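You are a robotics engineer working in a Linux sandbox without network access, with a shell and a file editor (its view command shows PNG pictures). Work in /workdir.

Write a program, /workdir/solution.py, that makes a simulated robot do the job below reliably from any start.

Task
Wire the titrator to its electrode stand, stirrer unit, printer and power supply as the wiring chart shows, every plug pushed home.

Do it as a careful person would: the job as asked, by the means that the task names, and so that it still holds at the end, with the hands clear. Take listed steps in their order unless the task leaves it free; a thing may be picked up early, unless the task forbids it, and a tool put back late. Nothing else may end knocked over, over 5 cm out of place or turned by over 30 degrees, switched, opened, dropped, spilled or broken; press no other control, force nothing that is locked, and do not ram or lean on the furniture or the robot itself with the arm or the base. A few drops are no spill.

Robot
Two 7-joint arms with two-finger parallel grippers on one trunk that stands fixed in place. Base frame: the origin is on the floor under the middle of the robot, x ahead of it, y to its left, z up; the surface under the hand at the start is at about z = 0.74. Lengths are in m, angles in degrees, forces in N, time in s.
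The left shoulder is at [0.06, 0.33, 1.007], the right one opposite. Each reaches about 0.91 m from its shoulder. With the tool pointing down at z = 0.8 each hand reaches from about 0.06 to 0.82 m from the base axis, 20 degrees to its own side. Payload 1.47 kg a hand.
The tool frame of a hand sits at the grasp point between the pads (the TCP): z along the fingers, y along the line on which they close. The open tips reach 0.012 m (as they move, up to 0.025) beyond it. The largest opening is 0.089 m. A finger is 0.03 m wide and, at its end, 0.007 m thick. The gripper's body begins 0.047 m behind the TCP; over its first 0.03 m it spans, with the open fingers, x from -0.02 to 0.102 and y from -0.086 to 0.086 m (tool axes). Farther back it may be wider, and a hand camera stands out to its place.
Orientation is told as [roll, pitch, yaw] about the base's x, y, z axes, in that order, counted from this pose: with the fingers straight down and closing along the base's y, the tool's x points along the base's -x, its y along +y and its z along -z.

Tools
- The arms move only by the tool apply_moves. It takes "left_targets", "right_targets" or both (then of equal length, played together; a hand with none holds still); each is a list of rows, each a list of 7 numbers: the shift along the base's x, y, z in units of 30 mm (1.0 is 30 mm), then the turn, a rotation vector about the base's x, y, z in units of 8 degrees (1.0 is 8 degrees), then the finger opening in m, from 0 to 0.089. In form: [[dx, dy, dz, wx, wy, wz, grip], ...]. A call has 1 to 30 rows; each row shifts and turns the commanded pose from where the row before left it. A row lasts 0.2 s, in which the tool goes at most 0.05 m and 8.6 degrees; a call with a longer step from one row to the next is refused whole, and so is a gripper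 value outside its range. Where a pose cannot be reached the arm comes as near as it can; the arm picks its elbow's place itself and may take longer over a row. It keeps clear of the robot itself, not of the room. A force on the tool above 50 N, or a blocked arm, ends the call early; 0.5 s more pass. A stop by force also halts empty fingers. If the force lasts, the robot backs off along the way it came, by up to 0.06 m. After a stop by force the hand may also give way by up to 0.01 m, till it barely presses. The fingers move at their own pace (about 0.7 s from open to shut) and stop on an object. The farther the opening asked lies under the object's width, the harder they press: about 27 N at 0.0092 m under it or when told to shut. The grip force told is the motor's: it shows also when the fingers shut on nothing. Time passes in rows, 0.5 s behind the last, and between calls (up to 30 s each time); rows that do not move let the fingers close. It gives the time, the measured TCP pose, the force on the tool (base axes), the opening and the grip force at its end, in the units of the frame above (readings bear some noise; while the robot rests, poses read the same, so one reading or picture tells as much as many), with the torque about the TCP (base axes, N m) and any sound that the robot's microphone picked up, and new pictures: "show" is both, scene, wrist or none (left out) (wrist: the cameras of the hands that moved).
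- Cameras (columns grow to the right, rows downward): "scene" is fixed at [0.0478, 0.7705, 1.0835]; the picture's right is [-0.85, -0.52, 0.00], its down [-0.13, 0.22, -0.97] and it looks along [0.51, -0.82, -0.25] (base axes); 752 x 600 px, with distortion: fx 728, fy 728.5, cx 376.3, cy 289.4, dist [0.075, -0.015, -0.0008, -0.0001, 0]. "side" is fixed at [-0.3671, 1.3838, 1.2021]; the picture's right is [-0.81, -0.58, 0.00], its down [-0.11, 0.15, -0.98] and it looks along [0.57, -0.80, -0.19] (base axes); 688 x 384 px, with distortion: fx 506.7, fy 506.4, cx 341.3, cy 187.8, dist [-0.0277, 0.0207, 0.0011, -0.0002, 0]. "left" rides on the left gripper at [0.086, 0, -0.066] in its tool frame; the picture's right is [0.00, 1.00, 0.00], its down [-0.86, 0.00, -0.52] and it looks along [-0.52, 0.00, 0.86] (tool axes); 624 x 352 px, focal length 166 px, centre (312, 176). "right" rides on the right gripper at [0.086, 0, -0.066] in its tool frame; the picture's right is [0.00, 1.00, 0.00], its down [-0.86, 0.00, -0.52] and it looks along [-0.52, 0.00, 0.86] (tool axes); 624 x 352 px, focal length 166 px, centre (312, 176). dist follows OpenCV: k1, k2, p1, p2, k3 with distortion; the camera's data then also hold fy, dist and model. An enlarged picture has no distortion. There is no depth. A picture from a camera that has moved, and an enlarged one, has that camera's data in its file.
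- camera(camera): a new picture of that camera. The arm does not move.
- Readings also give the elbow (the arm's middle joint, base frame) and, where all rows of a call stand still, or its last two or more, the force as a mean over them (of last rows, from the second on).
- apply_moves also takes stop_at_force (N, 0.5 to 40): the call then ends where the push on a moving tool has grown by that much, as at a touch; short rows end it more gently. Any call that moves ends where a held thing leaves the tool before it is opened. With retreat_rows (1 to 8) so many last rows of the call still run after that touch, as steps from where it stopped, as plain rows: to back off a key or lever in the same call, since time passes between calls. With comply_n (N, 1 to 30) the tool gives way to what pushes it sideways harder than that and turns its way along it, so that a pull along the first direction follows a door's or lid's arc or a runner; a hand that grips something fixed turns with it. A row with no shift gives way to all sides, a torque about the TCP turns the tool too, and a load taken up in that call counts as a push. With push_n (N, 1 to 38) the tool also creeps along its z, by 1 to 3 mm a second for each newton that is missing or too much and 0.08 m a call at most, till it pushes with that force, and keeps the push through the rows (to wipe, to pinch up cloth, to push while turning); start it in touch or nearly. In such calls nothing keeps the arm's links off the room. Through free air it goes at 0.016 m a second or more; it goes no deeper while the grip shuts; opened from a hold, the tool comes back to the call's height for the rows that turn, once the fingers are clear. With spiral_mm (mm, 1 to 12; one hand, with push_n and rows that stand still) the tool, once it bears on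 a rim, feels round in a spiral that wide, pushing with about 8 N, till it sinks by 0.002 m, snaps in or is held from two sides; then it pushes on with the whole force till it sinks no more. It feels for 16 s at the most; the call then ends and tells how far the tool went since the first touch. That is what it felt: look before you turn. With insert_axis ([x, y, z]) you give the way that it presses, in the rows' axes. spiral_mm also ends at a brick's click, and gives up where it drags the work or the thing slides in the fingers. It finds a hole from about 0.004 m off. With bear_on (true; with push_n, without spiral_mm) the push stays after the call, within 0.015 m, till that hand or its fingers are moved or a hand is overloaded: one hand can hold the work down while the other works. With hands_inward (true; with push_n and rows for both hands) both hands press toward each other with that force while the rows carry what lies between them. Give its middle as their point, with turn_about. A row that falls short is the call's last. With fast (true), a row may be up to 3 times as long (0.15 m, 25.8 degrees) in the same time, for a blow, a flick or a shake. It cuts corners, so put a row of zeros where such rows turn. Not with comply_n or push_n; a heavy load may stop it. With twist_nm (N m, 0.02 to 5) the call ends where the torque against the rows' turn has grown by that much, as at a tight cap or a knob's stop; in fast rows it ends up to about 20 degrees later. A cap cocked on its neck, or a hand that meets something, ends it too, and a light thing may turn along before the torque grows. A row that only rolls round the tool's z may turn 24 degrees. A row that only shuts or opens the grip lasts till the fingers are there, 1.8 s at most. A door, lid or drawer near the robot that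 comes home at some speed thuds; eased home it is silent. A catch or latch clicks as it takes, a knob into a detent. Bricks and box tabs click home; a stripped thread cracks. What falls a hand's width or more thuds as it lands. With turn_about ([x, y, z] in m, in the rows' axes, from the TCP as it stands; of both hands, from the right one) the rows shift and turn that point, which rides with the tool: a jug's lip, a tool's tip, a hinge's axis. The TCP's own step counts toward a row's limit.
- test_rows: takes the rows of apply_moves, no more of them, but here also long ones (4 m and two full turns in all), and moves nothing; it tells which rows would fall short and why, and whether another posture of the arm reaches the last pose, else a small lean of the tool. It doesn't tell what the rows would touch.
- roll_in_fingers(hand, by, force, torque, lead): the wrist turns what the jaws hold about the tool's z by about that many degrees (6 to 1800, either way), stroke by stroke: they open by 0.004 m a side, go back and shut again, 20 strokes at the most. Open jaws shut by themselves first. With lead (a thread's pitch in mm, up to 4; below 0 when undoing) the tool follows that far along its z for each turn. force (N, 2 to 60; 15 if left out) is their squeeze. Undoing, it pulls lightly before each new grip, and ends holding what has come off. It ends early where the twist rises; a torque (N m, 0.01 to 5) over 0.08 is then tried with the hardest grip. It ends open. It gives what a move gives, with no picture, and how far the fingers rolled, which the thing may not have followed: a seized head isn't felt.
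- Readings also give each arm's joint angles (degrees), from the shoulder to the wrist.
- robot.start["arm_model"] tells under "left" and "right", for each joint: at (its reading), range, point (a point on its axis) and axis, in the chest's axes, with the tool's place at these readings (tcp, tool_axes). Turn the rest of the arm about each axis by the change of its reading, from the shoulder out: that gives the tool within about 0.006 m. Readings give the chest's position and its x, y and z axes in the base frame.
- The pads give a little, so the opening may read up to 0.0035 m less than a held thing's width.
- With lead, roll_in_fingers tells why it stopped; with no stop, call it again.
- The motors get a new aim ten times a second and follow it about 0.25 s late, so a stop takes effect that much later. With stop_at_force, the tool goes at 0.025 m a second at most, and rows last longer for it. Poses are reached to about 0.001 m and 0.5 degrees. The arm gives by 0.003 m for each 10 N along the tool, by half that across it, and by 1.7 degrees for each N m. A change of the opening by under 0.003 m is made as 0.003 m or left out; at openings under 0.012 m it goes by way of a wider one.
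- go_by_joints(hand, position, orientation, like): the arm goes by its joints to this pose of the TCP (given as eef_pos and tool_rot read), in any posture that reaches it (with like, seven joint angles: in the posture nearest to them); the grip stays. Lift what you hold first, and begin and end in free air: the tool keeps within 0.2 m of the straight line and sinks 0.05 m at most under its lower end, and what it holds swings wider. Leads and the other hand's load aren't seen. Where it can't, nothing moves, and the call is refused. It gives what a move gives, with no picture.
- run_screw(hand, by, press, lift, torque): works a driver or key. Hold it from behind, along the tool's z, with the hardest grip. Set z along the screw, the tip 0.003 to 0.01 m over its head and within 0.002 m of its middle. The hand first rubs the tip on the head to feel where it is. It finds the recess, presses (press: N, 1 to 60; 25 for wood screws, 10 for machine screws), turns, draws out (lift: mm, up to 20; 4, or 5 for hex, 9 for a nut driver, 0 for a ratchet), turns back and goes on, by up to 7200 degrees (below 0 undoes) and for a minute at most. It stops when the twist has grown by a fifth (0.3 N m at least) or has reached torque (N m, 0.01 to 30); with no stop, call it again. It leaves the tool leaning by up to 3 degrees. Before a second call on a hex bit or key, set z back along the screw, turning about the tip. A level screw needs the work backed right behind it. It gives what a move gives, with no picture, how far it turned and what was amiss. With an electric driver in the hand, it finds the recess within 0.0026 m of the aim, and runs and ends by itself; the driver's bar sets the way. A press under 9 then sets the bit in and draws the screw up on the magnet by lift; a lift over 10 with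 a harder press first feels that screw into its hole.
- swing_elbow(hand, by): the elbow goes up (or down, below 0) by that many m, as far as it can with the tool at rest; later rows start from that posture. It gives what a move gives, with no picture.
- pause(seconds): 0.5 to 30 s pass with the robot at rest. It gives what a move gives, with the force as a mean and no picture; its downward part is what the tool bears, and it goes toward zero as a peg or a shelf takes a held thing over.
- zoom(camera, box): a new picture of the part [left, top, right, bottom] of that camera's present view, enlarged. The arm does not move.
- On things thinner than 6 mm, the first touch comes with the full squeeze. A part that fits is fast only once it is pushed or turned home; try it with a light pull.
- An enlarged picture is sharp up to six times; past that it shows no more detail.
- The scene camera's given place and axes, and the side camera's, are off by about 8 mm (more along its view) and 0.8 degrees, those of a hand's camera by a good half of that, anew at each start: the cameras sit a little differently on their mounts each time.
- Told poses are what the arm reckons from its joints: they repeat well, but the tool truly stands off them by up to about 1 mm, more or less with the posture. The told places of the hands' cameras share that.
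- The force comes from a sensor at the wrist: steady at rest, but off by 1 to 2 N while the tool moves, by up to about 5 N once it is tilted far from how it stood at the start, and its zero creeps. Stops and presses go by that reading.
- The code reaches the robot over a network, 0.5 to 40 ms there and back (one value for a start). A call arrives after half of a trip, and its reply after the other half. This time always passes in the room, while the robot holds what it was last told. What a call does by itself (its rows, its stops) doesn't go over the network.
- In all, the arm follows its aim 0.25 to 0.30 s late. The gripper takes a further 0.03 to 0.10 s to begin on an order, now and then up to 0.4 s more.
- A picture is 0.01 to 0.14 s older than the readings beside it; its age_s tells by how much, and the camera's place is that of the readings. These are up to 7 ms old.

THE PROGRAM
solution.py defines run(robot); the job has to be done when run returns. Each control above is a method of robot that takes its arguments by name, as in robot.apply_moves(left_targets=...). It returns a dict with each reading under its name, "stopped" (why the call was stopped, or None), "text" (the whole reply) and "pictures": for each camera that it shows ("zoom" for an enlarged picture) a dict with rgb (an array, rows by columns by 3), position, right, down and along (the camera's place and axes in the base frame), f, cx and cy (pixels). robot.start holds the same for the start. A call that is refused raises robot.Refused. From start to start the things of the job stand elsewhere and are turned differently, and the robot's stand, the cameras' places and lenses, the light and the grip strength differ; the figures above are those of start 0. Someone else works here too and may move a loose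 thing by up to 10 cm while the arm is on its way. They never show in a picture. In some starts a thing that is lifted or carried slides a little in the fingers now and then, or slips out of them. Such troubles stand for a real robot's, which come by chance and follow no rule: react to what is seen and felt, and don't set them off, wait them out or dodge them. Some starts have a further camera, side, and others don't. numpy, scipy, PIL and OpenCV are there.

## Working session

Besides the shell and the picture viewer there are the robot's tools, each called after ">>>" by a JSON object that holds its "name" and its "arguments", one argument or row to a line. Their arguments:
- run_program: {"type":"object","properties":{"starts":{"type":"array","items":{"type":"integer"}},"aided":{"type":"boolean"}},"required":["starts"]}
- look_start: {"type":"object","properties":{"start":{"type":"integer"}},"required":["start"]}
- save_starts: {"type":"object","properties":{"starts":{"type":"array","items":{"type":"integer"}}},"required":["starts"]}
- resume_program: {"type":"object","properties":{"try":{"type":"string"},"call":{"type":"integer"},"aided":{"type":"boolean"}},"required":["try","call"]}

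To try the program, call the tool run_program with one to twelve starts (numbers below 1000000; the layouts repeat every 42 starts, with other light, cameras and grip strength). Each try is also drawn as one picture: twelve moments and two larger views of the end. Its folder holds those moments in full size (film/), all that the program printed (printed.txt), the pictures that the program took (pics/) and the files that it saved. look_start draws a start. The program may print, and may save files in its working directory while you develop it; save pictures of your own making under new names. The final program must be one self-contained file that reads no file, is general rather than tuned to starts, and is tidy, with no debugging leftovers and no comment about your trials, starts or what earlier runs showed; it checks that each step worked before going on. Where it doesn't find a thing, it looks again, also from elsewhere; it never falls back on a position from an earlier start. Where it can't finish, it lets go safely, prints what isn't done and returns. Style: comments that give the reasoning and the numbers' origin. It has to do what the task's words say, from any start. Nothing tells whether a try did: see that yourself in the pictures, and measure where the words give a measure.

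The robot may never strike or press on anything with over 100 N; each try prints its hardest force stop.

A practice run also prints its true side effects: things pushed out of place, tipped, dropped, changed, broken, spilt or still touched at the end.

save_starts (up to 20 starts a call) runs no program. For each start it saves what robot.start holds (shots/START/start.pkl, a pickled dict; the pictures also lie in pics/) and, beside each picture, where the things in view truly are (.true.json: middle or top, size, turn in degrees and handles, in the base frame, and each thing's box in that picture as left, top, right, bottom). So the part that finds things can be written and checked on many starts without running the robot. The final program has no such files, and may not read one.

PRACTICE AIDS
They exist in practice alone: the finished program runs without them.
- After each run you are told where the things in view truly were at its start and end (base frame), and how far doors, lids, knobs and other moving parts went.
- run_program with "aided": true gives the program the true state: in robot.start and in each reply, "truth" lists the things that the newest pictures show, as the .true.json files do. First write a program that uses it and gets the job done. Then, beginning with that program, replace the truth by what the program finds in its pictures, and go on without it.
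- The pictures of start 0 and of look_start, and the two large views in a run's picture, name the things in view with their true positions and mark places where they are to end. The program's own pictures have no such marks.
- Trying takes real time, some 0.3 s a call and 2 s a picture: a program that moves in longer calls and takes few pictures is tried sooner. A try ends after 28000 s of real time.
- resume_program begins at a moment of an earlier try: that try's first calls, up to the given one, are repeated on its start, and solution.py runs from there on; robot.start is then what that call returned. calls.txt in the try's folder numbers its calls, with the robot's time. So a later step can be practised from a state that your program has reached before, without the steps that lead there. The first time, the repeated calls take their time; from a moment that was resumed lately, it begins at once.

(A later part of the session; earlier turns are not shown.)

```bash
cd /workdir && cat dev/p2_hand.py
```

```text
# ---------------------------------------------------------------- the hands

WIDE = 0.089
AJAR = 0.03  # passes a plug with 7 mm to spare on each side
NARROW = 0.023  # and with 3.5 mm: for tight places

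# The wrist's last joint has its stop where the hand points along the forearm. From this
# posture, elbow out, the hand turns a good half turn outward but only 30 to 75 degrees
# inward; with every other joint mirrored it is the other way round.
POSTURE = np.array([40, -30, -40, 125, -20, 80, -120])
MIRRORED = np.array([-1, 1, -1, 1, -1, 1, -1])


class Trouble(Exception):
    """A step did not work."""


class Hand:
    """One arm with its gripper and camera."""

    def __init__(self, robot, side):
        self.robot, self.side = robot, side
        self.outward = 1 if side == "left" else -1
        self.reply = robot.start
        self.opening = self.width
        self.mount = CAMERA
        self.parked = False
        self.turns_inward = None

    @property
    def pose(self):
        turn = Rotation.from_euler("xyz", self.reply[self.side + "_tool_rot"], degrees=True)
        return Pose(self.reply[self.side + "_eef_pos"], turn.as_matrix())

    @property
    def width(self):
        return self.reply[self.side + "_grip_width"]

    @property
    def holding(self):
        """Whether the fingers are shut on a plug (13 mm at its thinnest), not on a cord or nothing."""
        return self.opening == 0 and self.width > 0.011

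    @property
    def on_its_side(self):
        return self.width < (BODY[1] + BODY[2]) * MM

    @property
    def force(self):
        return np.array(self.reply[self.side + "_force"])

    def rows(self, targets, step, swing=8):
        """Rows along straight lines through the targets, `step` m or `swing` degrees at most each."""
        rows, here = [], self.pose
        for target in targets:
            shift = target.p - here.p
            turn = turn_between(here, target)
            count = int(max(length(shift) / step, length(turn) / swing)) + 1
            rows += [[*map(float, shift / count / 0.03), *map(float, turn / count / 8), self.opening]] * count
            here = target
        return rows

    def play(self, rows, **options):
        """Plays the rows; tells whether they ran to their end."""
        self.parked = False
        for first in range(0, len(rows), 30):
            self.reply = self.robot.apply_moves(**{self.side + "_targets": rows[first:first + 30]}, **options)
            if self.reply["stopped"]:
                return False
        return True

    def still(self, count):
        return [[0.0] * 6 + [self.opening]] * count

    def move(self, *targets, step=0.04, **options):
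        return self.play(self.rows(targets, step), **options)

    def reaches(self, *targets):
        rows = self.rows(targets, step=1, swing=60)
        return "would fall short" not in self.robot.test_rows(**{self.side + "_targets": rows})["text"]

    def nudge(self, shift, turn=(0, 0, 0), **options):
        """A slow step (m; rotation vector, degrees) from where the hand was last told to be."""
        count = int(length(shift) / MM - 0.01) + 1
        row = [*map(float, np.divide(shift, count * 0.03)), *map(float, np.divide(turn, count * 8)), self.opening]
        # The still rows at the end make the force reading a mean at rest.
        return self.play([row] * count + self.still(2), **options)

    def is_at(self, target, within):
        return length(self.pose.p - target.p) < within and length(turn_between(self.pose, target)) < 4

    def check_at(self, target):
        """Rows that fall short of their pose end without a stop, so arrival has to be checked."""
        if not self.is_at(target, 0.008):
            raise Trouble(f"the {self.side} arm does not get where it has to")

    def heard(self, sound):
        return any(line.startswith("heard") and sound in line for line in self.reply["text"].split("\n"))

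    def set_opening(self, opening):
        self.opening = opening
        self.play(self.still(1))

    def look(self, point=None, zoom=1.0):
        """A picture, enlarged about the point."""
        if point is None:
            return View(self.robot.camera(camera=self.side)["pictures"][self.side], self.mount, self.width)
        seen = (self.pose @ self.mount).inverse()(point)
        half = np.round(PICTURE / zoom / 2)
        middle = np.round(np.clip(PICTURE / 2 + FOCAL * seen[:2] / seen[2], half, PICTURE - half))
        box = [int(value) for value in (*(middle - half), *(middle + half))]
        return View(self.robot.zoom(camera=self.side, box=box)["pictures"]["zoom"], self.mount, self.width)

    @property
    def berth(self):
        """A pose at the arm's own side, out of the other hand's way and view, well off the wrist's stop."""
        return level([0.33, 0.5 * self.outward, 1.08], 45 * self.outward if self.turns_inward is False else 0)

    def park(self):
        if not self.parked:
            here = self.pose
            # Back as well as up: a stretched arm cannot go straight up.
            self.move(Pose([here.p[0] - 0.04, here.p[1], max(here.p[2], 0.95)], here.R), self.berth)
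            self.parked = True
            if not self.is_at(self.berth, 0.03):  # a joint came to its stop on the way
                self.wind(bool(self.turns_inward))

    def wind(self, inward):
        """Takes the posture from which the hand turns far inward, or outward; in use, the elbow sags from it."""
        self.park()
        self.turns_inward = inward
        self.reply = self.robot.go_by_joints(
            hand=self.side, position=self.berth.p.tolist(), orientation=[0, 0, float(self.berth.heading)],
            like=(POSTURE * (MIRRORED if inward else 1)).tolist())
        dbg(self.side, "wound", inward, np.round(self.reply[self.side + "_joint angles"]), self.reply["stopped"] or "")

    def calibrate(self):
        """Finds the camera's true pose from the fingers, open and ajar, before the bench."""
        best = 0
        for x, y in ((0.4, 0.2), (0.45, 0.1), (0.38, 0.35)):
            self.mount, views = CAMERA, []
            self.move(level([x, y * self.outward, 0.88], 0))
            for opening, zoom in ((WIDE, 2.5), (AJAR, 3)):
                self.set_opening(opening)
                views.append(self.look(self.pose([0, 0, -0.005]), zoom))
            mount, quality = calibrate(views)
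            if quality > best:
                best, found = quality, mount
            if quality > 0.75:
                break
        self.mount = found
        dbg(self.side, "calibrated", round(best, 2), fmt(CAMERA.inverse() @ found))
```

```bash
cd /workdir && sed -n 1,370p dev/p3_job.py
```

```text
# ---------------------------------------------------------------- the order of the work

Socket = namedtuple("Socket", "colour unit index")
SOCKETS = [Socket(colour, name, index) for colour, (unit, port) in CHART.items()
           for name, index in ((unit, 0), ("titrator", [p.name for p in UNITS["titrator"].ports].index(port)))]
CORD = 0.43  # a cord's length

# A plug on the bench: its pose, the points of its cord as far as that could be
# followed, and the leads that the cord meets at each.
Loose = namedtuple("Loose", "pose cord meets")


def partner(socket):
    return next(other for other in SOCKETS if other.colour == socket.colour and other != socket)


def cord_between(first, second):
    """About how the stiff cord runs, seen from above: the curve of its length that leaves both plugs straight."""
    t = np.linspace(0, 1, 40)[:, None]
    weights = np.hstack([(1 - t) ** 3, 3 * t * (1 - t) ** 2, 3 * t ** 2 * (1 - t), t ** 3])
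    for handle in np.arange(0.04, 0.4, 0.01):
        curve = weights @ np.array([first([-0.025, 0, 0]), first([-handle, 0, 0]),
                                    second([-handle, 0, 0]), second([-0.025, 0, 0])])[:, :2]
        if length(np.diff(curve, axis=0)).sum() > CORD:
            break
    return curve


def best_order(loose, seats):
    """The order for the loose plugs in which moved cords get least in the way of plugs still to be taken.

    For each socket, `loose` gives its plug on the bench and `seats` that plug's pose when it is home.
    """
    @lru_cache(maxsize=None)
    def covers(socket, partner_lies, target):
        other = partner(socket)
        # Only a cord's first half is foreseeable from this end; it hangs highest there, too.
        curve = cord_between(seats[socket], loose[other].pose if partner_lies else seats[other])[:20]
        return np.max(np.exp(-(length(curve - loose[target].pose.p[:2]) / 0.03) ** 2) * np.linspace(1, 0.5, 20))

    def outward(socket):
        return np.sign(seats[socket].p[1] - seats[partner(socket)].p[1])

    @lru_cache(maxsize=None)
    def disturbs(socket, other):
        beyond = outward(socket) * (seats[socket].p - loose[other].pose.p)[1]
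        if other.colour == socket.colour:
            # Carried past its partner, a plug lays the cord across that one and twists it.
            return 2 * np.clip((0.05 - beyond) / 0.05, 0, 1.5)
        if socket.unit == other.unit and outward(socket) != outward(other) and beyond > -0.03:
            # Carried past a plug that comes from the titrator's other side, it shuts that one in.
            return 3 * min((beyond + 0.03) / 0.04, 1)
        # A loop that is drawn away sweeps along a plug that lies in it, or whose cord soon enters it.
        loop = loose[socket].cord[:, :2].astype(np.float32)
        inside = [np.exp(-k / 8) for k, point in enumerate([loose[other].pose.p, *loose[other].cord[:10]])
                  if cv2.pointPolygonTest(loop, tuple(point[:2]), False) > 0]
        way = abs(seats[socket].p[1] - loose[socket].pose.p[1])
        return 1.5 * max(inside, default=0) * min(0.3 + way / 0.2, 1)

    def risk(socket, left):
        return (sum(covers(moved, partner(moved) in left, socket) for moved in loose if moved not in left)
                + sum(covers(moved, False, socket) for moved in SOCKETS
                      if moved not in loose and partner(moved) in loose and partner(moved) not in left)
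                + sum(disturbs(socket, other) for other in left - {socket}))

    @lru_cache(maxsize=None)
    def cheapest(left):
        options = [(risk(socket, left) + cheapest(left - {socket})[0], [socket] + cheapest(left - {socket})[1])
                   for socket in sorted(left)]
        return min(options, default=(0.0, []))

    dbg("plan", cheapest(frozenset(loose))[0], *[s.colour[:3] + ">" + s.unit[:3] for s in cheapest(frozenset(loose))[1]])
    return cheapest(frozenset(loose))[1]


# ---------------------------------------------------------------- getting at a plug

# The hand on a plug, in the plug's frame. The fingers' links stay 7 mm behind
# the plug's shoulder, and their ends 2 mm over the bench.
GRIP = Pose([-0.011, 0, 0.0205])
LINKS = np.array([0.019, 0, 0.034])  # the links' foremost point, in the hand's frame
FINGERS = 0.025  # how far the fingers' ends reach below the hand
OVER_CORDS = 0.0025  # this much higher, the fingers clear a cord that lies flat
OVER_PLUGS = 0.0125  # and this much, a plug

# Where the fingers come down, from their place on the plug, and how far open. They
# then slide into place, and so push aside any cord that lies across the plug.
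Entry = namedtuple("Entry", "ahead left opening")
ENTRIES = [Entry(ahead * MM, left * MM, opening) for opening in (AJAR, NARROW)
           for ahead, left in ((0, 0), (-12, 0), (-24, 0), (-36, 0), (-48, 0), (12, 0), (24, 0), (36, 0),
                               (0, 32), (0, -32))]


def under_fingers(points, pose, opening, spare=0.003):
    """How many of the points lie under or between the fingers (30 by 7 mm) of a hand at that pose."""
    away = np.abs(pose.inverse()(points))
    return np.sum((away[:, 0] < 0.015 + spare) & (away[:, 1] < opening / 2 + 0.007 + spare))


class Hemmed(Trouble):
    """The fingers cannot get at a plug where it lies."""


# ---------------------------------------------------------------- the job

STIFFNESS = 2500  # N/m: what it takes to bend the arm, as measured in pushing
PUSH_LIMIT = 38  # N: plugs take up to 30, and rub in their ports
TUG_LIMIT = 5  # N: a seated plug comes out at 8
BENCH_DEPTH = 0.27  # from the titrator to just short of the bench's front edge
CARRY_HEIGHT = 0.11  # takes a plug and the fingers over the top of every housing
PLUG_SPACING = 0.042  # leaves room for a finger between two plugs


class Job:
    def __init__(self, robot):
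        self.left, self.right = self.hands = Hand(robot, "left"), Hand(robot, "right")
        self.faces = {}  # where each unit's face was last seen
        self.loose = {}  # for each empty socket, where its plug was last seen
        self.leads = {}  # for each colour, points of the bench on which that lead was last seen
        self.done = set()
        self.failures = Counter()
        self.entries_tried = {socket: Counter() for socket in SOCKETS}  # since its plug was last moved
        self.pinches_tried = Counter()
        self.untwistings = 0
        self.reseated = set()
        self.mistaken = []  # places that looked like a plug only from afar

    def port(self, socket):
        """A port's pose, level: where a plug's shoulder ends up."""
        pose = port_pose(socket.unit, self.faces[socket.unit], socket.index)
        return level(pose.p, pose.heading)

    def seat(self, socket):
        return self.port(socket).moved([-BODY[0] * MM, 0, 0])

    def hands_for(self, socket):
        """Both hands; first the one on the side of the titrator where this lead's unit stands."""
        on_left = self.faces[CHART[socket.colour][0]].p[1] > self.faces["titrator"].p[1]
        return self.hands if on_left else self.hands[::-1]

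    def take_turn(self, hand, inward=False):
        (self.right if hand is self.left else self.left).park()
        if hand.parked or hand.turns_inward != inward:
            hand.wind(inward)

    def hand_for(self, socket, pose, *later):
        """Makes ready a hand whose wrist can turn to that pose on the bench, and that reaches the later ones."""
        for inward in (False, True):
            for hand in self.hands_for(socket):
                way = hand.outward * (-1 if inward else 1)
                # Wound inward, an arm is at ease only on its own side; else it reaches well across.
                if pose.heading * way > -80 and pose.p[1] * hand.outward > (0.15 if inward else -0.25):
                    hand.park()
                    self.take_turn(hand, inward)
                    if hand.reaches(pose.raised(0.15), pose, pose.moved(turn=[0, 0, -5 * way]), *later):
                        return hand
        raise Hemmed(f"the {socket.colour} plug is out of reach")

    def room_before(self, point):
        """How far a point lies in front of the unit that is nearest to it sideways, and that unit."""
        local = {name: face.inverse()(point) for name, face in self.faces.items()}
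        nearest = min(local, key=lambda name: abs(local[name][1]) - UNITS[name].width * MM / 2)
        return -local[nearest][0], UNITS[nearest]

    def on_open_bench(self, point):
        # Nearer to a unit than 12 mm is its shadow.
        return 0.012 < self.room_before(point)[0] and self.faces["titrator"].p[0] - point[0] < BENCH_DEPTH

    def spots(self, near, reach):
        """Places for a plug's axis, well clear of units and bench edge, up to `reach` left and right of a point."""
        return np.array([[self.faces["titrator"].p[0] - before, near[1] + aside, BENCH + BODY[2] * MM]
                         for before in np.arange(0.09, 0.205, 0.01) for aside in np.arange(-reach, reach + MM, 0.01)])

    def free_spot(self, socket, spots, wanted):
        """For a socket's plug, the one of these places that is near the wanted one and clear of other leads."""
        taken = np.vstack([self.other_end(socket)(np.outer(np.arange(-0.06, 0.03, 0.01), [1, 0, 0])),
                           *(points for colour, points in self.leads.items() if colour != socket.colour)])
        body = np.outer([-0.02, 0, 0.02], [1, 0, 0])
        room = np.array([length(taken[:, None] - spot - body).min(initial=0.03) for spot in spots])
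        taut = np.maximum(length(spots - self.other_end(socket).p) - (CORD - 0.1), 0)
        return spots[np.argmax(room - taut - 0.25 * length(spots - wanted))]

    def other_end(self, socket):
        """The pose of the plug at the other end of this socket's lead."""
        other = partner(socket)
        return self.loose[other].pose if other in self.loose else self.seat(other)

    def clear_of_units(self, pose):
        """Whether the fingers and the gripper's body have room at that pose."""
        outline = along_lines([((16, -24, -24), (16, 24, -24), 3), ((-16, -24, -24), (-16, 24, -24), 3),
                               ((19, -30, 10), (19, 30, 10), 3), ((-19, -30, 10), (-19, 30, 10), 3),
                               ((20, -66, 47), (20, 66, 47), 9), ((-20, -66, 47), (-20, 66, 47), 2),
                               ((-102, -35, 47), (-102, 35, 47), 3)])[0]
        for point in pose(outline):
            room, unit = self.room_before(point)
            if room < 0.004 and point[2] < BENCH + (unit.height + 3) * MM:
                return False
        return True

    # ------------------------------------------------------------ looking round

    def survey(self):
        """Calibrates the hands' cameras and finds the units."""
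        sightings = []
        for look, (x, y, z) in enumerate(((0.38, 0.17, 0.92), (0.33, 0.3, 0.94), (0.43, 0.1, 0.95))):
            for hand in self.hands:
                self.take_turn(hand)
                if look == 0:
                    hand.calibrate()
                hand.opening = WIDE
                hand.move(level([x, y * hand.outward, z], 0).moved(turn=[0, -35, 0]))
                for aside in (0, 0.3):
                    spot = level([x + 0.19, (y + aside) * hand.outward, BENCH + PORT_HEIGHT * MM], 0)
                    sightings += search_faces(hand.look(spot.p, 2), list(UNITS), spot, 0.16, 0.25, 27)
            # The units stand in a row; what matches far behind it is something else.
            row = max(sightings, key=lambda s: s.score).pose.p[0] if sightings else 0
            named = name_faces([s for s in sightings if abs(s.pose.p[0] - row) < 0.16])
            self.faces = {name: sighting.pose for name, sighting in named.items()}
            dbg("survey", *[x for n, s in named.items() for x in (n[:3], s.score, s.pose)])
            # A face in plain view scores 0.65 and more, a chance match up to 0.55.
            if sum(sighting.score > 0.6 for sighting in named.values()) == len(UNITS):
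                break
        if len(self.faces) < len(UNITS):
            raise Trouble("not found: " + ", ".join(set(UNITS) - set(self.faces)))

    def plugs_in(self, view, colour, masks, middle, reach):
        """The plugs of a colour that lie within `reach` of a point, as (score, pose), best first."""
        size = int(2 * reach / MM)
        return find_plugs(view, colour, masks, middle[:2] - reach, (size, size), self.on_open_bench)

    def follow(self, view, colour, masks, pose):
        cord = trace_cord(view, colour, masks, pose, 45)
        meets = leads_along(view, colour, masks, cord)
        # Beyond the bench, the dark floor looks like the black lead.
        return Loose(pose, cord, [met if self.on_open_bench(point) else set() for point, met in zip(cord, meets)])

    def look_for_plugs(self, shift):
        """Each hand looks down on its half of the bench, for the plugs of the empty sockets."""
        middle = self.faces["titrator"].p
        found = {colour: [] for colour in CHART}
        self.leads = {colour: np.zeros((0, 3)) for colour in CHART}
        for hand in sorted(self.hands, key=lambda hand: hand.parked):
            hand.opening = AJAR
            if hand.turns_inward:
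                hand.wind(False)
            hand.move(level([middle[0] - 0.13 + shift[0], middle[1] + (0.2 + shift[1]) * hand.outward, 1.0], 0))
            # The upper part of the picture, short of the fingers, shows the bench from the front edge to the units.
            view = hand.look(hand.pose([-0.12, 0, -0.26]), 1.7)
            masks = colour_masks(view)
            for colour in CHART:
                points = view.on_plane(np.argwhere(masks[colour] > 0.5)[::5, ::-1], BENCH)
                self.leads[colour] = np.vstack([self.leads[colour], points[middle[0] - points[:, 0] < BENCH_DEPTH]])
                for score, pose in self.plugs_in(view, colour, masks, view.hand.p, 0.4):
                    # Of two pictures of a plug, the one that sees it more from above counts.
                    score -= 0.2 * max(abs(pose.p[1] - view.camera.p[1]) - 0.2, 0) / 0.15
                    score -= 0.15 * sum(c == colour and length(pose.p - p) < 0.015 for c, p in self.mistaken)
                    found[colour].append((score, self.follow(view, colour, masks, pose)))
        before, self.loose = self.loose, {}
        for colour, candidates in found.items():
            plugs = []
            for score, plug in sorted(candidates, key=lambda candidate: -candidate[0]):
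                if score > 0.45 and all(length(plug.pose.p - other.pose.p) > 0.02 for other in plugs):
                    plugs.append(plug)
            dbg("  plugs", colour, *[x for s, p in sorted(candidates, key=lambda c: -c[0])[:4] if s > 0.4 for x in (s, p.pose, len(p.cord))])
            empty = sorted((s for s in SOCKETS if s.colour == colour and s not in self.done),
                           key=lambda s: self.port(s).p[1])
            plugs = plugs[:len(empty)]
            if len(plugs) == 1:
                empty.sort(key=lambda s: length((before[s].pose if s in before else self.port(s)).p - plugs[0].pose.p))
            # The left plug goes to the left socket: crossed over, the stiff cord stands up in a loop.
            leftward = rotation([0, 0, 90]) @ sum((plug.pose.R[:, 0] for plug in plugs), np.array([0.5, 0, 0]))
            self.loose.update(zip(empty, sorted(plugs, key=lambda plug: plug.pose.p @ leftward)))

    def look_down_on(self, hand, point, zoom):
        """A picture from straight above a point, where nothing is displaced by its height."""
        hand.opening = AJAR
        hand.move(level([point[0] - hand.mount.p[0], point[1], 1.0], 0))
        view = hand.look(point, zoom)
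        return view, colour_masks(view)

    def viewpoint(self, socket, side):
        """The hand's pose for a look at a port: above and before it, and to its left if `side` is 1."""
        return self.port(socket).moved([-0.08, 0.055 * side, 0.09], [0, -30, 0])

    def find_face(self, hand, socket, side, move):
        """Finds a socket's unit anew, from that side or else the other; gives the view."""
        name = socket.unit
        for pose in (self.viewpoint(socket, side), self.viewpoint(socket, -side)):
            move(pose)
            face = self.faces[name]
            # The second, wider search is for a unit that someone has moved.
            for zoom, names, reach, turn in ((2.2 if name == "titrator" else 3, [name], 0.03, 12),
                                             (1.4, list(UNITS), 0.12, 30)):
                view = hand.look(face.p, zoom)
                # Faces look alike when plugs hide their print, but none stands in another's place.
                sightings = [s for s in search_faces(view, names, face, reach, reach, turn)
                             if not any(overlap(s, other, self.faces[other]) for other in UNITS if other != s.name)]
                sighting = name_faces(sightings).get(name)
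                if sighting:
                    pose, quality = fit_face(view, name, sighting.pose)
                    dbg("  face", name, sighting.score, "fit", face.inverse() @ pose, quality)
                    if quality > 0.7:
                        self.faces[name] = pose
                        return view
        raise Trouble(f"the {name} is not to be seen")

    # ------------------------------------------------------------ freeing a plug

    def uppermost(self, pair):
        """For each place where two plugs' cords cross, from the plugs on, the socket of the upper one."""
        def inner_crossings(cords):
            return crossings(*(cord[:28] for cord in cords))  # farther on is the loop's other end

        plugs = [self.loose[socket] for socket in pair]
        places = inner_crossings(plug.cord for plug in plugs)
        if not places:
            return []
        hand = self.hands_for(pair[0])[0]
        self.take_turn(hand)
        # The picture reaches 0.09 m toward the robot from its aim, and 0.14 m away.
        nearest = min((plugs[0].cord[int(place[0])] for place in places), key=lambda point: point[0])
        view, masks = self.look_down_on(hand, 0.7 * nearest + 0.15 * (plugs[0].pose.p + plugs[1].pose.p), 2.3)
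        cords = [trace_cord(view, socket.colour, masks, plug.pose, 28) for socket, plug in zip(pair, plugs)]
        k = int(pair[0].colour == "black")  # a gap shows best in a bright cord
        return [pair[1 - k if passes_under(view, masks[pair[k].colour], cords[k], place[k]) else k]
                for place in inner_crossings(cords)]

    def untwisting_move(self):
        """The next move toward parting two linked leads, as a socket and a pose for its plug, or None.

        Leads can lie linked like the rings of a chain, and those of the titrator's opposite sides
        are too short to be plugged in so. Seen from their inner plugs, the cords are twisted
        once round: lifting the plug of the upper cord over the other undoes half of that turn.
        """
        if self.untwistings >= 7 or any(socket.unit == "titrator" for socket in self.done):
            return None
        inner = [socket for socket in self.loose if socket.unit == "titrator"]
        for pair in itertools.product(*([s for s in inner if self.hands_for(s)[0] is hand] for hand in self.hands)):
            uppers = self.uppermost(pair)
            swapped = self.loose[pair[0]].pose.p[1] < self.loose[pair[1]].pose.p[1]
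            dbg("  uppers", *uppers, "swapped", swapped)
            if len(set(uppers[:2])) == 2 or (len(uppers) == 1 and swapped):
                self.untwistings += 1
                socket, lower = uppers[0], pair[pair[0] == uppers[0]]
                passed = self.loose[lower].pose
                way, gap = np.sign(passed.p[1] - self.loose[socket].pose.p[1]), PLUG_SPACING
                # Both plugs will pass beyond the lower one's place, so its lead's other end makes room first.
                if not swapped and partner(lower) in self.loose:
                    if way * (self.other_end(lower).p - passed.p)[1] < 2.5 * PLUG_SPACING:
                        socket, gap = partner(lower), 3 * PLUG_SPACING
                spots = self.spots(passed.p + [0, way * (gap + 0.03), 0], 0.03)
                spot = self.free_spot(socket, spots, passed.p + [0, way * gap, 0])
                return socket, level(spot, np.clip(passed.heading, -25, 25))
        return None

    def entangled(self, socket, plug, among):
        """For how many steps from its plug a cord may be wound round a lead of the titrator's other side.

        Lifted over such a lead, the plug might link the two: it has to be drawn through first.
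        Only the leads count whose titrator end is `among` these sockets.
        """
        others = {s.colour for s in among if s.unit == "titrator" and self.hands_for(s) != self.hands_for(socket)}
        steps = [k + 1 for k, met in enumerate(plug.meets[:25]) if met & others]
        return max(steps, default=0) if socket.unit == "titrator" else 0

    def choose_pinch(self, hand, socket):
        """Where to pinch a plug's cord, just past any tangle, and where to draw it: two poses of the hand."""
        colour, plug = socket.colour, self.loose[socket]
```

```bash
cd /workdir && sed -n 371,740p dev/p3_job.py
```

```text
        middle = plug.cord[min(self.entangled(socket, plug, SOCKETS) + 5, len(plug.cord) - 1)]
        view, masks = self.look_down_on(hand, middle, 2)
        plug = self.follow(view, colour, masks, plug.pose)
        wound = self.entangled(socket, plug, SOCKETS)
        clutter = clutter_round(view, colour, masks, plug.pose, plug.cord[:wound + 18])
        pinches = []
        for k in range(2, min(wound + 15, len(plug.cord) - 1)):
            run = plug.cord[k + 1] - plug.cord[k - 1]
            # Of the two headings along the cord, the one that the wrist turns to.
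            heading = ((np.degrees(np.arctan2(run[1], run[0])) * hand.outward + 30) % 180 - 30) * hand.outward
            pose = level([*plug.cord[k, :2], BENCH + FINGERS], heading)
            if self.clear_of_units(pose) and self.on_open_bench(pose.p):
                cost = (under_fingers(clutter.all, pose, NARROW) + 4 * k + 500 * (k < wound + 2)
                        + 60 * self.pinches_tried[socket, k // 3])
                pinches.append((cost, k, pose))
        if not pinches:
            raise Trouble(f"the {colour} cord is not to be got at")
        cost, k, pose = min(pinches)
        self.pinches_tried[socket, k // 3] += 1
        # Far enough for the plug (50 mm long) to pass the tangle; not so far that the cord pulls at its other end.
        spots = self.spots(pose.p, 0.24)
        short = np.abs(length(spots - plug.cord[wound if wound < k else 0]) - k * CORD_STEP - 0.07)
        taut = np.maximum(length(spots - self.other_end(socket)([-0.06, 0, 0])) - (CORD - k * CORD_STEP - 0.06), 0)
        goal = spots[np.argmin(short + 5 * taut + 0.4 * length(spots - pose.p))]
        dbg("DRAW", hand.side, socket, plug.pose, "wound", wound, "at", k, "cost", cost, pose, "to", goal * 1e3)
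        return pose, Pose([*goal[:2], pose.p[2]], pose.R)

    def draw_free(self, socket):
        """Pinches a plug's cord where that lies free, and draws the plug away by it."""
        hand = self.hands_for(socket)[0]
        hand.park()
        self.take_turn(hand)
        self.entries_tried[socket].clear()
        pinch, goal = self.choose_pinch(hand, socket)
        hand.opening = NARROW
        hand.move(pinch.raised(0.15))
        hand.check_at(pinch.raised(0.15))
        hand.move(pinch.raised(0.06))
        try:
            if hand.move(pinch.raised(0.004), step=0.005, stop_at_force=3):
                hand.nudge(-0.006 * UP, stop_at_force=3)
            dbg("  down", pinch.inverse() @ hand.pose, bool(hand.reply["stopped"]))
            if hand.is_at(pinch, 0.006):
                hand.set_opening(0)
                dbg("  pinched", hand.width * 1e3)
                hand.move(hand.pose.raised(0.012), goal.raised(0.012), goal.raised(0.004), step=0.012, stop_at_force=3)
                dbg("  drawn", hand.pose, hand.width * 1e3, (hand.reply["stopped"] or "")[:60])
        finally:
            self.let_go(hand)

    # ------------------------------------------------------------ taking a plug

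    def look_closer(self, hand, socket):
        """A loose plug's pose, and the clutter round it."""
        colour, plug = socket.colour, self.loose[socket].pose
        view, masks = self.look_down_on(hand, plug.p, 3)
        for score, guess in self.plugs_in(view, colour, masks, plug.p, 0.04):
            if length(guess.p - plug.p) < 0.02:
                seen, quality = fit_lying(view, colour, guess, 2.5)
                dbg("  above", score, plug.inverse() @ seen, quality)
                if score > 0.45 and quality > 0.3 and abs((plug.inverse() @ seen).heading) < 45:
                    return seen, clutter_round(view, colour, masks, seen, trace_cord(view, colour, masks, seen, 8))
        self.mistaken.append((colour, plug.p))
        raise Trouble(f"the {colour} plug is not where it was seen")

    def choose_entry(self, socket, plug, clutter):
        """The way for the fingers to a plug that is least cluttered; one that has failed counts less."""
        def start(entry):
            return plug.moved([entry.ahead, entry.left, 0]) @ GRIP

        def is_open(entry):
            return all(self.clear_of_units(pose) and under_fingers(clutter.solid, pose, entry.opening, 0) < 20
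                       for pose in (start(entry), plug @ GRIP))

        def cost(entry):
            # A cord right across the fingers' way counts about 200; the simpler of two free ways wins.
            return (under_fingers(clutter.all, start(entry), entry.opening) + 70 * self.entries_tried[socket][entry[:2]]
                    + 500 * abs(entry.ahead) + 1500 * abs(entry.left) + 8 * (entry.opening < AJAR))

        entry = min(filter(is_open, ENTRIES), key=cost, default=None)
        dbg("  entry", entry and np.array(entry) * 1e3, entry and under_fingers(clutter.all, start(entry), entry.opening), "direct", under_fingers(clutter.all, plug @ GRIP, AJAR), "solid", under_fingers(clutter.solid, plug @ GRIP, NARROW, 0))
        if entry is None:
            raise Hemmed(f"there is no room beside the {socket.colour} plug")
        self.entries_tried[socket][entry[:2]] += 1
        return entry

    def hover_over(self, hand, colour, plug):
        """From close by, with the fingers just over any hanging cord: the plug's exact pose."""
        hand.move((plug @ GRIP).raised(0.15))
        hand.check_at((plug @ GRIP).raised(0.15))
        hand.move((plug @ GRIP).raised(0.05), step=0.02)
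        view = hand.look(plug.p, 3.3)
        seen, quality = fit_lying(view, colour, plug, 7)
        dbg("  hover", plug.inverse() @ seen, quality)
        if quality > 0.5:
            return seen
        # It may lie tilted or half hidden, and still be there.
        for score, guess in self.plugs_in(view, colour, colour_masks(view), plug.p, 0.04):
            if score > 0.45 and length(guess.p - plug.p) < 0.012:
                return Pose(guess.p, plug.R)
        raise Trouble(f"the {colour} plug has moved")

    def grasp(self, hand, socket):
        """Takes hold of a socket's plug on the bench; gives its pose in the hand."""
        colour = socket.colour
        plug, clutter = self.look_closer(hand, socket)
        entry = self.choose_entry(socket, plug, clutter)
        cluttered = under_fingers(clutter.all, plug @ GRIP, AJAR) > 10
        nose_covered = np.sum(length(clutter.all - plug([0.015, 0, 0])) < 0.016) > 10
        plug = self.hover_over(hand, colour, plug)
        final = (plug @ GRIP).raised(OVER_CORDS * cluttered)
        beside = final.moved([entry.ahead, entry.left, 0])
        hand.opening = entry.opening
        hand.move(beside.raised(0.05))
        sweep = OVER_PLUGS - OVER_CORDS * cluttered if entry.left else 0
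        hand.move(beside.raised(sweep), final.raised(sweep), final, step=0.005, stop_at_force=6)
        dbg("  down", final.inverse() @ hand.pose, bool(hand.reply["stopped"]))
        if not hand.is_at(final, 0.004):
            raise Trouble(f"the fingers met something beside the {colour} plug")
        hand.set_opening(0)
        dbg("  width", hand.width * 1e3, Pose((hand.pose.inverse() @ plug).p * [1, 0, 1]))
        # Any width but the plug's own, flat or on its side, means a plug on edge or a cord pinched too.
        if min(abs(hand.width - 2 * MM * BODY[1:])) > 0.8 * MM:
            raise Trouble(f"the {colour} plug is not squarely in the fingers")
        self.entries_tried[socket].clear()
        hold = Pose((hand.pose.inverse() @ plug).p * [1, 0, 1])
        if entry.ahead < 0 or nose_covered:
            # Backward along the bench first: that takes the plug's nose out from under the cord.
            self.carry(hand, hand.pose.moved([-0.04, 0, 0.004]))
        return hold

    def carry(self, hand, *targets):
        """Moves with a plug in the hand, and stops if its cord catches or it meets something."""
        for target in targets:
            # A cord that slips off the fingers ends a call, too, with the plug still held.
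            while not hand.move(target, step=0.012, stop_at_force=TUG_LIMIT) and hand.holding:
                if "left the tool" not in hand.reply["stopped"]:
                    raise Trouble("the plug or its cord caught on something")
            if not hand.holding:
                raise Trouble("the plug slipped out of the fingers")
            hand.check_at(target)

    def lay_down(self, hand, hold, pose):
        """Brings the held plug to that pose on the bench, over whatever lies between."""
        target = pose @ hold.inverse()
        dbg("  lay down", pose)
        height = max(hand.pose.p[2], target.p[2] + 0.07)
        hand.move(Pose([*hand.pose.p[:2], height], hand.pose.R), step=0.012, stop_at_force=TUG_LIMIT)
        hand.move(Pose([*target.p[:2], height], target.R), step=0.012, stop_at_force=TUG_LIMIT)
        # Let go of just over the bench, a plug on its side is turned flat by its twisted cord.
        above = 0.015 if hand.on_its_side else 0
        hand.move(Pose([*hand.pose.p[:2], target.p[2] + above], hand.pose.R), step=0.008, stop_at_force=TUG_LIMIT)
        hand.set_opening(0.036)  # swung round by its cord, the plug wedges in less than its diagonal

    def let_go(self, hand):
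        if hand.opening < NARROW:
            hand.set_opening(NARROW)
        hand.move(hand.pose.raised(0.05), step=0.012, stop_at_force=TUG_LIMIT)
        hand.move(Pose([*hand.pose.p[:2], max(hand.pose.p[2], 0.92)], hand.pose.R))

    # ------------------------------------------------------------ plugging in

    def aim(self, socket, hold, depth):
        """The hand's pose with the plug's tip that deep in its port (before it, if below 0)."""
        reach = (BODY[0] + TIPS[socket.colour].length) * MM
        return self.port(socket).moved([depth - reach, 0, 0]) @ hold.inverse()

    def tip(self, hand, socket, hold):
        """Where the tip's end is, in the port's frame."""
        reach = (BODY[0] + TIPS[socket.colour].length) * MM
        return (self.port(socket).inverse() @ hand.pose @ hold)([reach, 0, 0])

    def check_hold(self, view, colour, hold, slack):
        """The held plug's pose in the hand as a picture shows it, if the plug can be pushed in so."""
        hold, quality = fit_held(view, colour, hold, slack)
        dbg("  hold", view.opening * 1e3, hold, quality)
        # The links have to stay behind the plug's shoulder, and a third of its body between the fingers.
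        if quality < 0.45 or hold.inverse()(LINKS)[0] > (BODY[0] - 0.5) * MM or hold.p[0] > 0.02:
            raise Trouble(f"the {colour} plug has slid in the fingers")
        return hold

    def line_up(self, hand, socket, hold):
        """Sees plug and port in one picture, so that the camera's errors cancel; gives the hold and if that worked."""
        colour, name = socket.colour, socket.unit
        # A little too low, the tip leaves the hole in view.
        self.carry(hand, self.aim(socket, hold, -0.025).raised(0.02), self.aim(socket, hold, -0.014).raised(-0.004))
        view = hand.look(hand.pose(hold([BODY[0] * MM, 0, 0])), 3.2)
        hold = self.check_hold(view, colour, hold, (2 * MM, 2 * MM, 3))
        guess = self.port(socket)
        place, quality = fit_port(view, colour, guess, view.hand @ hold)
        dbg("  lineup face", Pose(guess.inverse()(place)), quality)
        if quality > 0.4:
            self.faces[name] = level(self.faces[name].p + place - guess.p, guess.heading)
        return hold, quality > 0.4

    def push_home(self, hand, socket, hold):
        """Pushes the plug into its port; tells whether it snapped in."""
        for _ in range(3):
            hand.move(self.aim(socket, hold, -0.004), step=0.004, stop_at_force=TUG_LIMIT)
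            if length(self.tip(hand, socket, hold)[1:]) < 0.5 * MM:
                break
        if not hand.is_at(self.aim(socket, hold, -0.004), 0.0025):
            return False
        axes, zero, upright = self.port(socket).R, hand.force, self.aim(socket, hold, 0)
        tip = TIPS[socket.colour].length * MM
        hand.nudge(axes @ [0.004 + tip, 0, 0], stop_at_force=2.5)
        dbg("  touch", self.tip(hand, socket, hold) * 1e3, (hand.force - zero) @ axes)
        told, push, rise = hand.pose, 0, 0
        # A light unit slides first, till the rail behind the units holds it.
        while not hand.heard("snap") and hand.holding and push < PUSH_LIMIT and self.tip(hand, socket, hold)[0] < 0.16:
            # The bent arm strays and tilts, so each step also yields sideways and rights the hand.
            across = np.clip(0.6 * ((hand.force - zero) @ axes)[1:] / STIFFNESS, -1.5 * MM, 1.5 * MM)
            shift = axes @ [0.004 if rise < 1.5 and push < 25 else 0.002, *across]
            turn = np.clip(0.7 * turn_between(hand.pose, upright), -1, 1)
            told = Pose(told.p + shift, rotation(turn) @ told.R) if hand.nudge(shift, turn) else hand.pose
            dbg("    push", self.tip(hand, socket, hold) * 1e3, (hand.force - zero) @ axes, "SNAP" * hand.heard("snap"))
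            rise = -(hand.force - zero) @ axes[:, 0] - push
            push += rise
        snapped = hand.heard("snap")
        # Told to be where it is, the arm unbends without moving the plug.
        hand.nudge(hand.pose.p - told.p, turn_between(told, hand.pose))
        dbg("    eased", self.tip(hand, socket, hold) * 1e3, (hand.force - zero) @ axes)
        # Home, the tip reckons 2.5 mm deeper than it is long.
        slid = self.tip(hand, socket, hold)[0] - (tip + 0.0025 if snapped else 0)
        dbg("  pushed", snapped, push, "slid", slid * 1e3)
        self.faces[socket.unit] = self.faces[socket.unit].moved([max(slid, 0), 0, 0])
        return snapped

    def plug_in(self, hand, socket, hold):
        """Plugs in what the hand has just taken; failing that, lays it where it can be taken properly."""
        colour = socket.colour
        # To the side where its cord trails, the plug and the fingers hide the least of the face.
        side = np.copysign(1, self.other_end(socket).p[1] - self.port(socket).p[1])
        try:
            if hand.on_its_side and len(TIPS[colour].section) == 2:  # a round tip goes in either way
                raise Trouble(f"the {colour} plug lies on its side")
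            if not hand.reaches(hand.pose.raised(CARRY_HEIGHT), self.viewpoint(socket, side),
                                self.aim(socket, hold, -0.025), self.aim(socket, hold, 0.03)):
                raise Trouble(f"the {colour} plug has to be taken anew")
            self.carry(hand, hand.pose.raised(CARRY_HEIGHT))
            hold = self.check_hold(hand.look(hand.pose(hold.p), 4), colour, hold, (4 * MM, 1 * MM, 2))
            # A plug that lay on a cord is held askew, and its pitch is then hard to tell from its depth.
            if abs(hold.R[2, 0]) > np.sin(np.radians(5)) and self.failures[socket] % 2 == 0:
                raise Trouble(f"the {colour} plug is tilted in the fingers")
            for _ in range(2):
                self.find_face(hand, socket, side, lambda pose: self.carry(hand, pose))
                hold, seen = self.line_up(hand, socket, hold)
                if seen and self.push_home(hand, socket, hold):
                    self.done.add(socket)
                    return
                hand.move(Pose(hand.pose.p - 0.03 * self.port(socket).R[:, 0], hand.pose.R), step=0.004)
                self.carry(hand, hand.pose.raised(0.03))
                if seen:  # a push that misses turns the plug in the fingers
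                    break
            raise Trouble(f"the {colour} plug does not go home")
        finally:
            if hand.holding and socket not in self.done:
                # The nearer its other end, the less the stiff cord swings the plug round; so nearer each time.
                wanted = self.seat(socket)([-0.1, 0.04 * side * min(self.failures[socket] + 1, 3), 0])
                self.lay_down(hand, hold, Pose(self.free_spot(socket, self.spots(hand.pose(hold.p), 0.08), wanted)))

    def take(self, socket, goal=None):
        """Takes a socket's plug off the bench and plugs it in, or lays it at the goal."""
        plug = self.loose[socket]
        dbg("CONNECT", socket, plug.pose, "failures", self.failures[socket], "wound", self.entangled(socket, plug, self.done), "goal", goal)
        try:
            # The crossing may be a harmless one, so it is given up on after a few tugs.
            wound = self.entangled(socket, plug, self.done) and self.failures[socket] % 6 < 4
            if wound or sum(self.entries_tried[socket].values()) >= 2:
                raise Hemmed(f"the {socket.colour} plug lies badly")
            hand = self.hand_for(socket, plug.pose @ GRIP, *([(goal @ GRIP).raised(0.07)] if goal else []))
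            try:
                hold = self.grasp(hand, socket)
                if goal:
                    self.lay_down(hand, hold, goal)
                else:
                    self.plug_in(hand, socket, hold)
            finally:
                self.let_go(hand)
        except Hemmed:
            self.draw_free(socket)
            raise

    def next_socket(self):
        order = best_order(self.loose, {socket: self.seat(socket) for socket in SOCKETS})
        # A plug that is entangled or keeps failing waits: moving the others may free it.
        return min(order, key=lambda s: (self.failures[s] // 3, self.entangled(s, self.loose[s], self.done) > 0))

    # ------------------------------------------------------------ checking

    def reseat(self, hand, socket, out):
        """Pulls out a plug that stands so far out of its seat, and plugs it in anew: only the snap is proof."""
        self.reseated.add(socket)
        grip = self.seat(socket).moved([-out, 0, 0]) @ GRIP
        hand.opening = NARROW
        hand.move(grip.moved([-0.02, 0, 0.07]))
        hand.check_at(grip.moved([-0.02, 0, 0.07]))
        try:
            if hand.move(grip.raised(0.04), grip, step=0.005, stop_at_force=3):
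                hand.set_opening(0)
                hand.move(grip.moved([-0.03, 0, 0]), step=0.004, stop_at_force=20)
                dbg("  pulled", hand.width * 1e3, grip.inverse() @ hand.pose, hand.heard("pop"))
                self.plug_in(hand, socket, GRIP.inverse())
        finally:
            self.let_go(hand)

    def inspect(self, socket):
        """Tells whether a socket's plug is seen to be home; one that stands part way out is put right."""
        hand = self.hands_for(socket)[0]
        self.take_turn(hand)
        self.done.discard(socket)
        # Flush plugs measure up to 0.5 mm out, those short of their catch 3.5 mm and more.
        # Between lie those that a tug at the cord has set askew: they get one more try.
        limit = 2.7 * MM if socket in self.reseated else 1.2 * MM
        gaps = []
        for side in (0.5, -0.5, 1):
            hand.opening = WIDE
            view = self.find_face(hand, socket, side, hand.move)
            out, quality = fit_seated(view, socket.colour, self.seat(socket))
            dbg("  inspect", socket, out * 1e3, quality)
            if quality > 0.4 and out < limit:
                self.done.add(socket)
                return True
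            if quality > 0.3:
                gaps.append(out)
        if len(gaps) >= 2:
            self.reseat(hand, socket, np.median(gaps))
        return False

    def attempt(self, step, socket, *more):
        """Does a step for a socket; where that fails, a later round starts afresh."""
        try:
            return step(socket, *more)
        except Trouble as trouble:
            dbg("TROUBLE", trouble)
            self.failures[socket] += 1
            return False

    def work(self):
        self.survey()
        shifts = itertools.cycle([(-0.03, 0.12), (0.04, -0.06), (-0.06, 0.04)])
        shift = (0, 0)
        for _ in range(36):  # a round for each of the eight plugs, and plenty for mishaps
            self.look_for_plugs(shift)
            shift = (0, 0)
            if self.loose:
                self.attempt(self.take, *(self.untwisting_move() or [self.next_socket()]))
            if not self.loose or len(self.done) == len(SOCKETS):
                shift = next(shifts)  # a plug that is missing is looked for from elsewhere
                in_turn = sorted(SOCKETS, key=lambda s: (self.hands_for(s)[0].side, self.port(s).p[1]))
                if all([self.attempt(self.inspect, socket) for socket in in_turn]):
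                    return


def run(robot):
    job = Job(robot)
    try:
        job.work()
    except (Trouble, robot.Refused) as trouble:
        print("Stopped:", trouble)
    for hand in job.hands:
        hand.park()
    for socket in SOCKETS:
        if socket not in job.done:
            print(f"Not done: the {socket.colour} lead is not plugged into the {socket.unit}.")
```

```bash
cd /workdir && cat dev/devlog.py && cat dev/t41.py && cat dev/x4.py && ls -d runs/* 2>/dev/null | tail -40; ls; ls dev | head -100; nproc
```

```text
# ---- development only: records every call
import pickle as _pk, time as _tm, traceback as _tb
np.set_printoptions(precision=2, suppress=True, linewidth=220)
class _Log:
    def __init__(s, robot):
        s._r = robot; s.start = robot.start; s.Refused = robot.Refused; s.log = [('start', {}, robot.start)]
    def __getattr__(s, name):
        def call(**kw):
            try: r = getattr(s._r, name)(**kw)
            except s._r.Refused as e:
                s.log.append((name, kw, ('refused', str(e)))); raise
            s.log.append((name, kw, r)); return r
        return call
_run = run
LOG = None
def N(): return '[%d]' % (len(LOG.log) - 1)
def fmt(p): return '[%.1f %.1f %.1f|%.1f %.1f %.1f]' % (*(p.p * 1e3), *Rotation.from_matrix(p.R).as_rotvec(degrees=True))
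DBG = []
def dbg(*a):
    DBG.append(' '.join([N()] + [fmt(x) if isinstance(x, Pose) else '%.2f' % x if isinstance(x, (float, np.floating)) else x.colour[:3] + '>' + x.unit[:3] if isinstance(x, Socket) else str(x) for x in a]))
def run(robot):
    global LOG
    LOG = _Log(robot); t0 = _tm.time()
    try: _run(LOG)
    except Exception: print(_tb.format_exc())
    finally:
        DBG.append('calls %d real %.0f' % (len(LOG.log), _tm.time() - t0))
        import re
        open('dbg.txt', 'w').write(re.sub(' +', ' ', '\n'.join(DBG)).replace('[ ', '[').replace(' ]', ']') + '\n')
        _pk.dump(LOG.log, open('calls.pkl', 'wb'))
"""old and new traces on the crossing close-ups"""
import sys,re,importlib; sys.path.insert(0,'dev')
from rp import *
import p1_vision_017 as O
ims=[];lab=[]
def tplugs(R,i,c):
    out=[]
    for t in R.truth(i,c+' plug'):
        if t['centre'][2]<.765:
            p=level([*t['centre'][:2],.7465],t['yaw']+90); out.append(p.moved([(42-{'red':54,'yellow':53,'blue':49,'black':50}[c])/-2e3*-1+.006,0,0]))
    return out
for run in sys.argv[1:]:
    R=Rec(run); T=open(R.run+'/dbg.txt').read()
    for i in sorted(set(map(int,re.findall(r'\[(\d+)\] crossing',T))))[:3]:
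        v=R.view(i); M=colour_masks(v); im=img(v); cords={}
        for c,sgn in(('red',1),('black',-1)):
            L=[l for l in T.split('\n') if ' plugs '+c in l and int(l[1:l.index(']')])<=i][-1]
            P=[level(np.array([float(x),float(y),746.5])/1e3,float(h)) for x,y,h in re.findall(r'\[([-\d.]+) ([-\d.]+) 746.5\|\S+ \S+ ([-\d.]+)\]',L)]
            P=[p for k,p in enumerate(P) if all(length(p.p-q.p)>.02 for q in P[:k])][:2]
            p=min(P,key=lambda p:sgn*p.p[1])
            t0=time.time(); cords[c]=trace_cord(v,c,M,p,28); dt=time.time()-t0
            for u in v.project(O.trace_cord(v,c,M,p,28)): cv2.circle(im,tuple(u.round().astype(int)),4,(255,0,255) if c=='black' else (255,255,0),1)
            cv2.polylines(im,[v.project(cords[c]).round().astype(np.int32)],False,(0,255,0) if c=='black' else (255,255,255),1)
        X=crossings(cords['red'],cords['black'])
        print(run,i,round(dt,2),[(round(a,1),'bla' if passes_under(v,M['red'],cords['red'],a) else 'red') for a,b in X])
        ims.append(im); lab.append('%s %d'%(run,i))
montage(ims,3,'v/m1.png',1,labels=lab)

_survey = Job.survey
def survey(self):
    _survey(self)
    self.done = set(SOCKETS)
Job.survey = survey
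runs/016_start12
runs/016_start16
runs/016_start17
runs/016_start18
runs/016_start20
runs/016_start21
runs/016_start23
runs/016_start24
runs/016_start25
runs/016_start26
runs/016_start27
runs/016_start3
runs/017_start11
runs/017_start12
runs/017_start16
runs/017_start17
runs/017_start18
runs/017_start20
runs/017_start21
runs/017_start23
runs/017_start24
runs/017_start3
runs/017_start4
runs/017_start7
runs/018_start25
runs/018_start26
runs/018_start27
runs/018_start28
runs/018_start29
runs/018_start30
runs/018_start31
runs/018_start32
runs/018_start33
runs/018_start34
runs/018_start35
runs/018_start36
runs/019_start31
runs/020_start18
runs/021_start31
runs/022_start18
build.sh
dev
mont.py
pics
runs
shots
show.py
solution.py
start0
tab.py
v
ba.py
ba2.py
ba3.py
cal0.pkl
cal1.pkl
cal3.pkl
calls.py
devlog.py
e1.py
e2.py
e3.py
e4.py
ev.py
f1.py
f2.py
face_ele.png
face_pow.png
face_pri.png
face_sti.png
face_tit.png
geo.py
held.pkl
hl.py
holds.pkl
holds.py
lib.py
lu.pkl
lu.py
mv.py
ov.py
p1_vision.py
p1_vision_011.py
p1_vision_015.py
p1_vision_017.py
p2_hand.py
p2_hand_014.py
p2_hand_015.py
p2_hand_017.py
p3_job.py
p3_job_011.py
p3_job_014.py
p3_job_015.py
p3_job_017.py
rp.py
seat.py
sol_011.py
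sub.py
t1.py
t10.py
t11.py
t12.py
t13.py
t14.py
t15.py
t16.py
t17.py
t18.py
t19.py
t2.py
t20.py
t21.py
t22.py
t23.py
t24.py
t25.py
t26.py
t27.py
t28.py
t29.py
t3.py
t30.py
t31.py
t32.py
t33.py
t34.py
t4.py
t40.py
t41.py
t5.py
t6.py
t7.py
t8.py
t9.py
x1.py
x2.py
x3.py
x4.py
2
```

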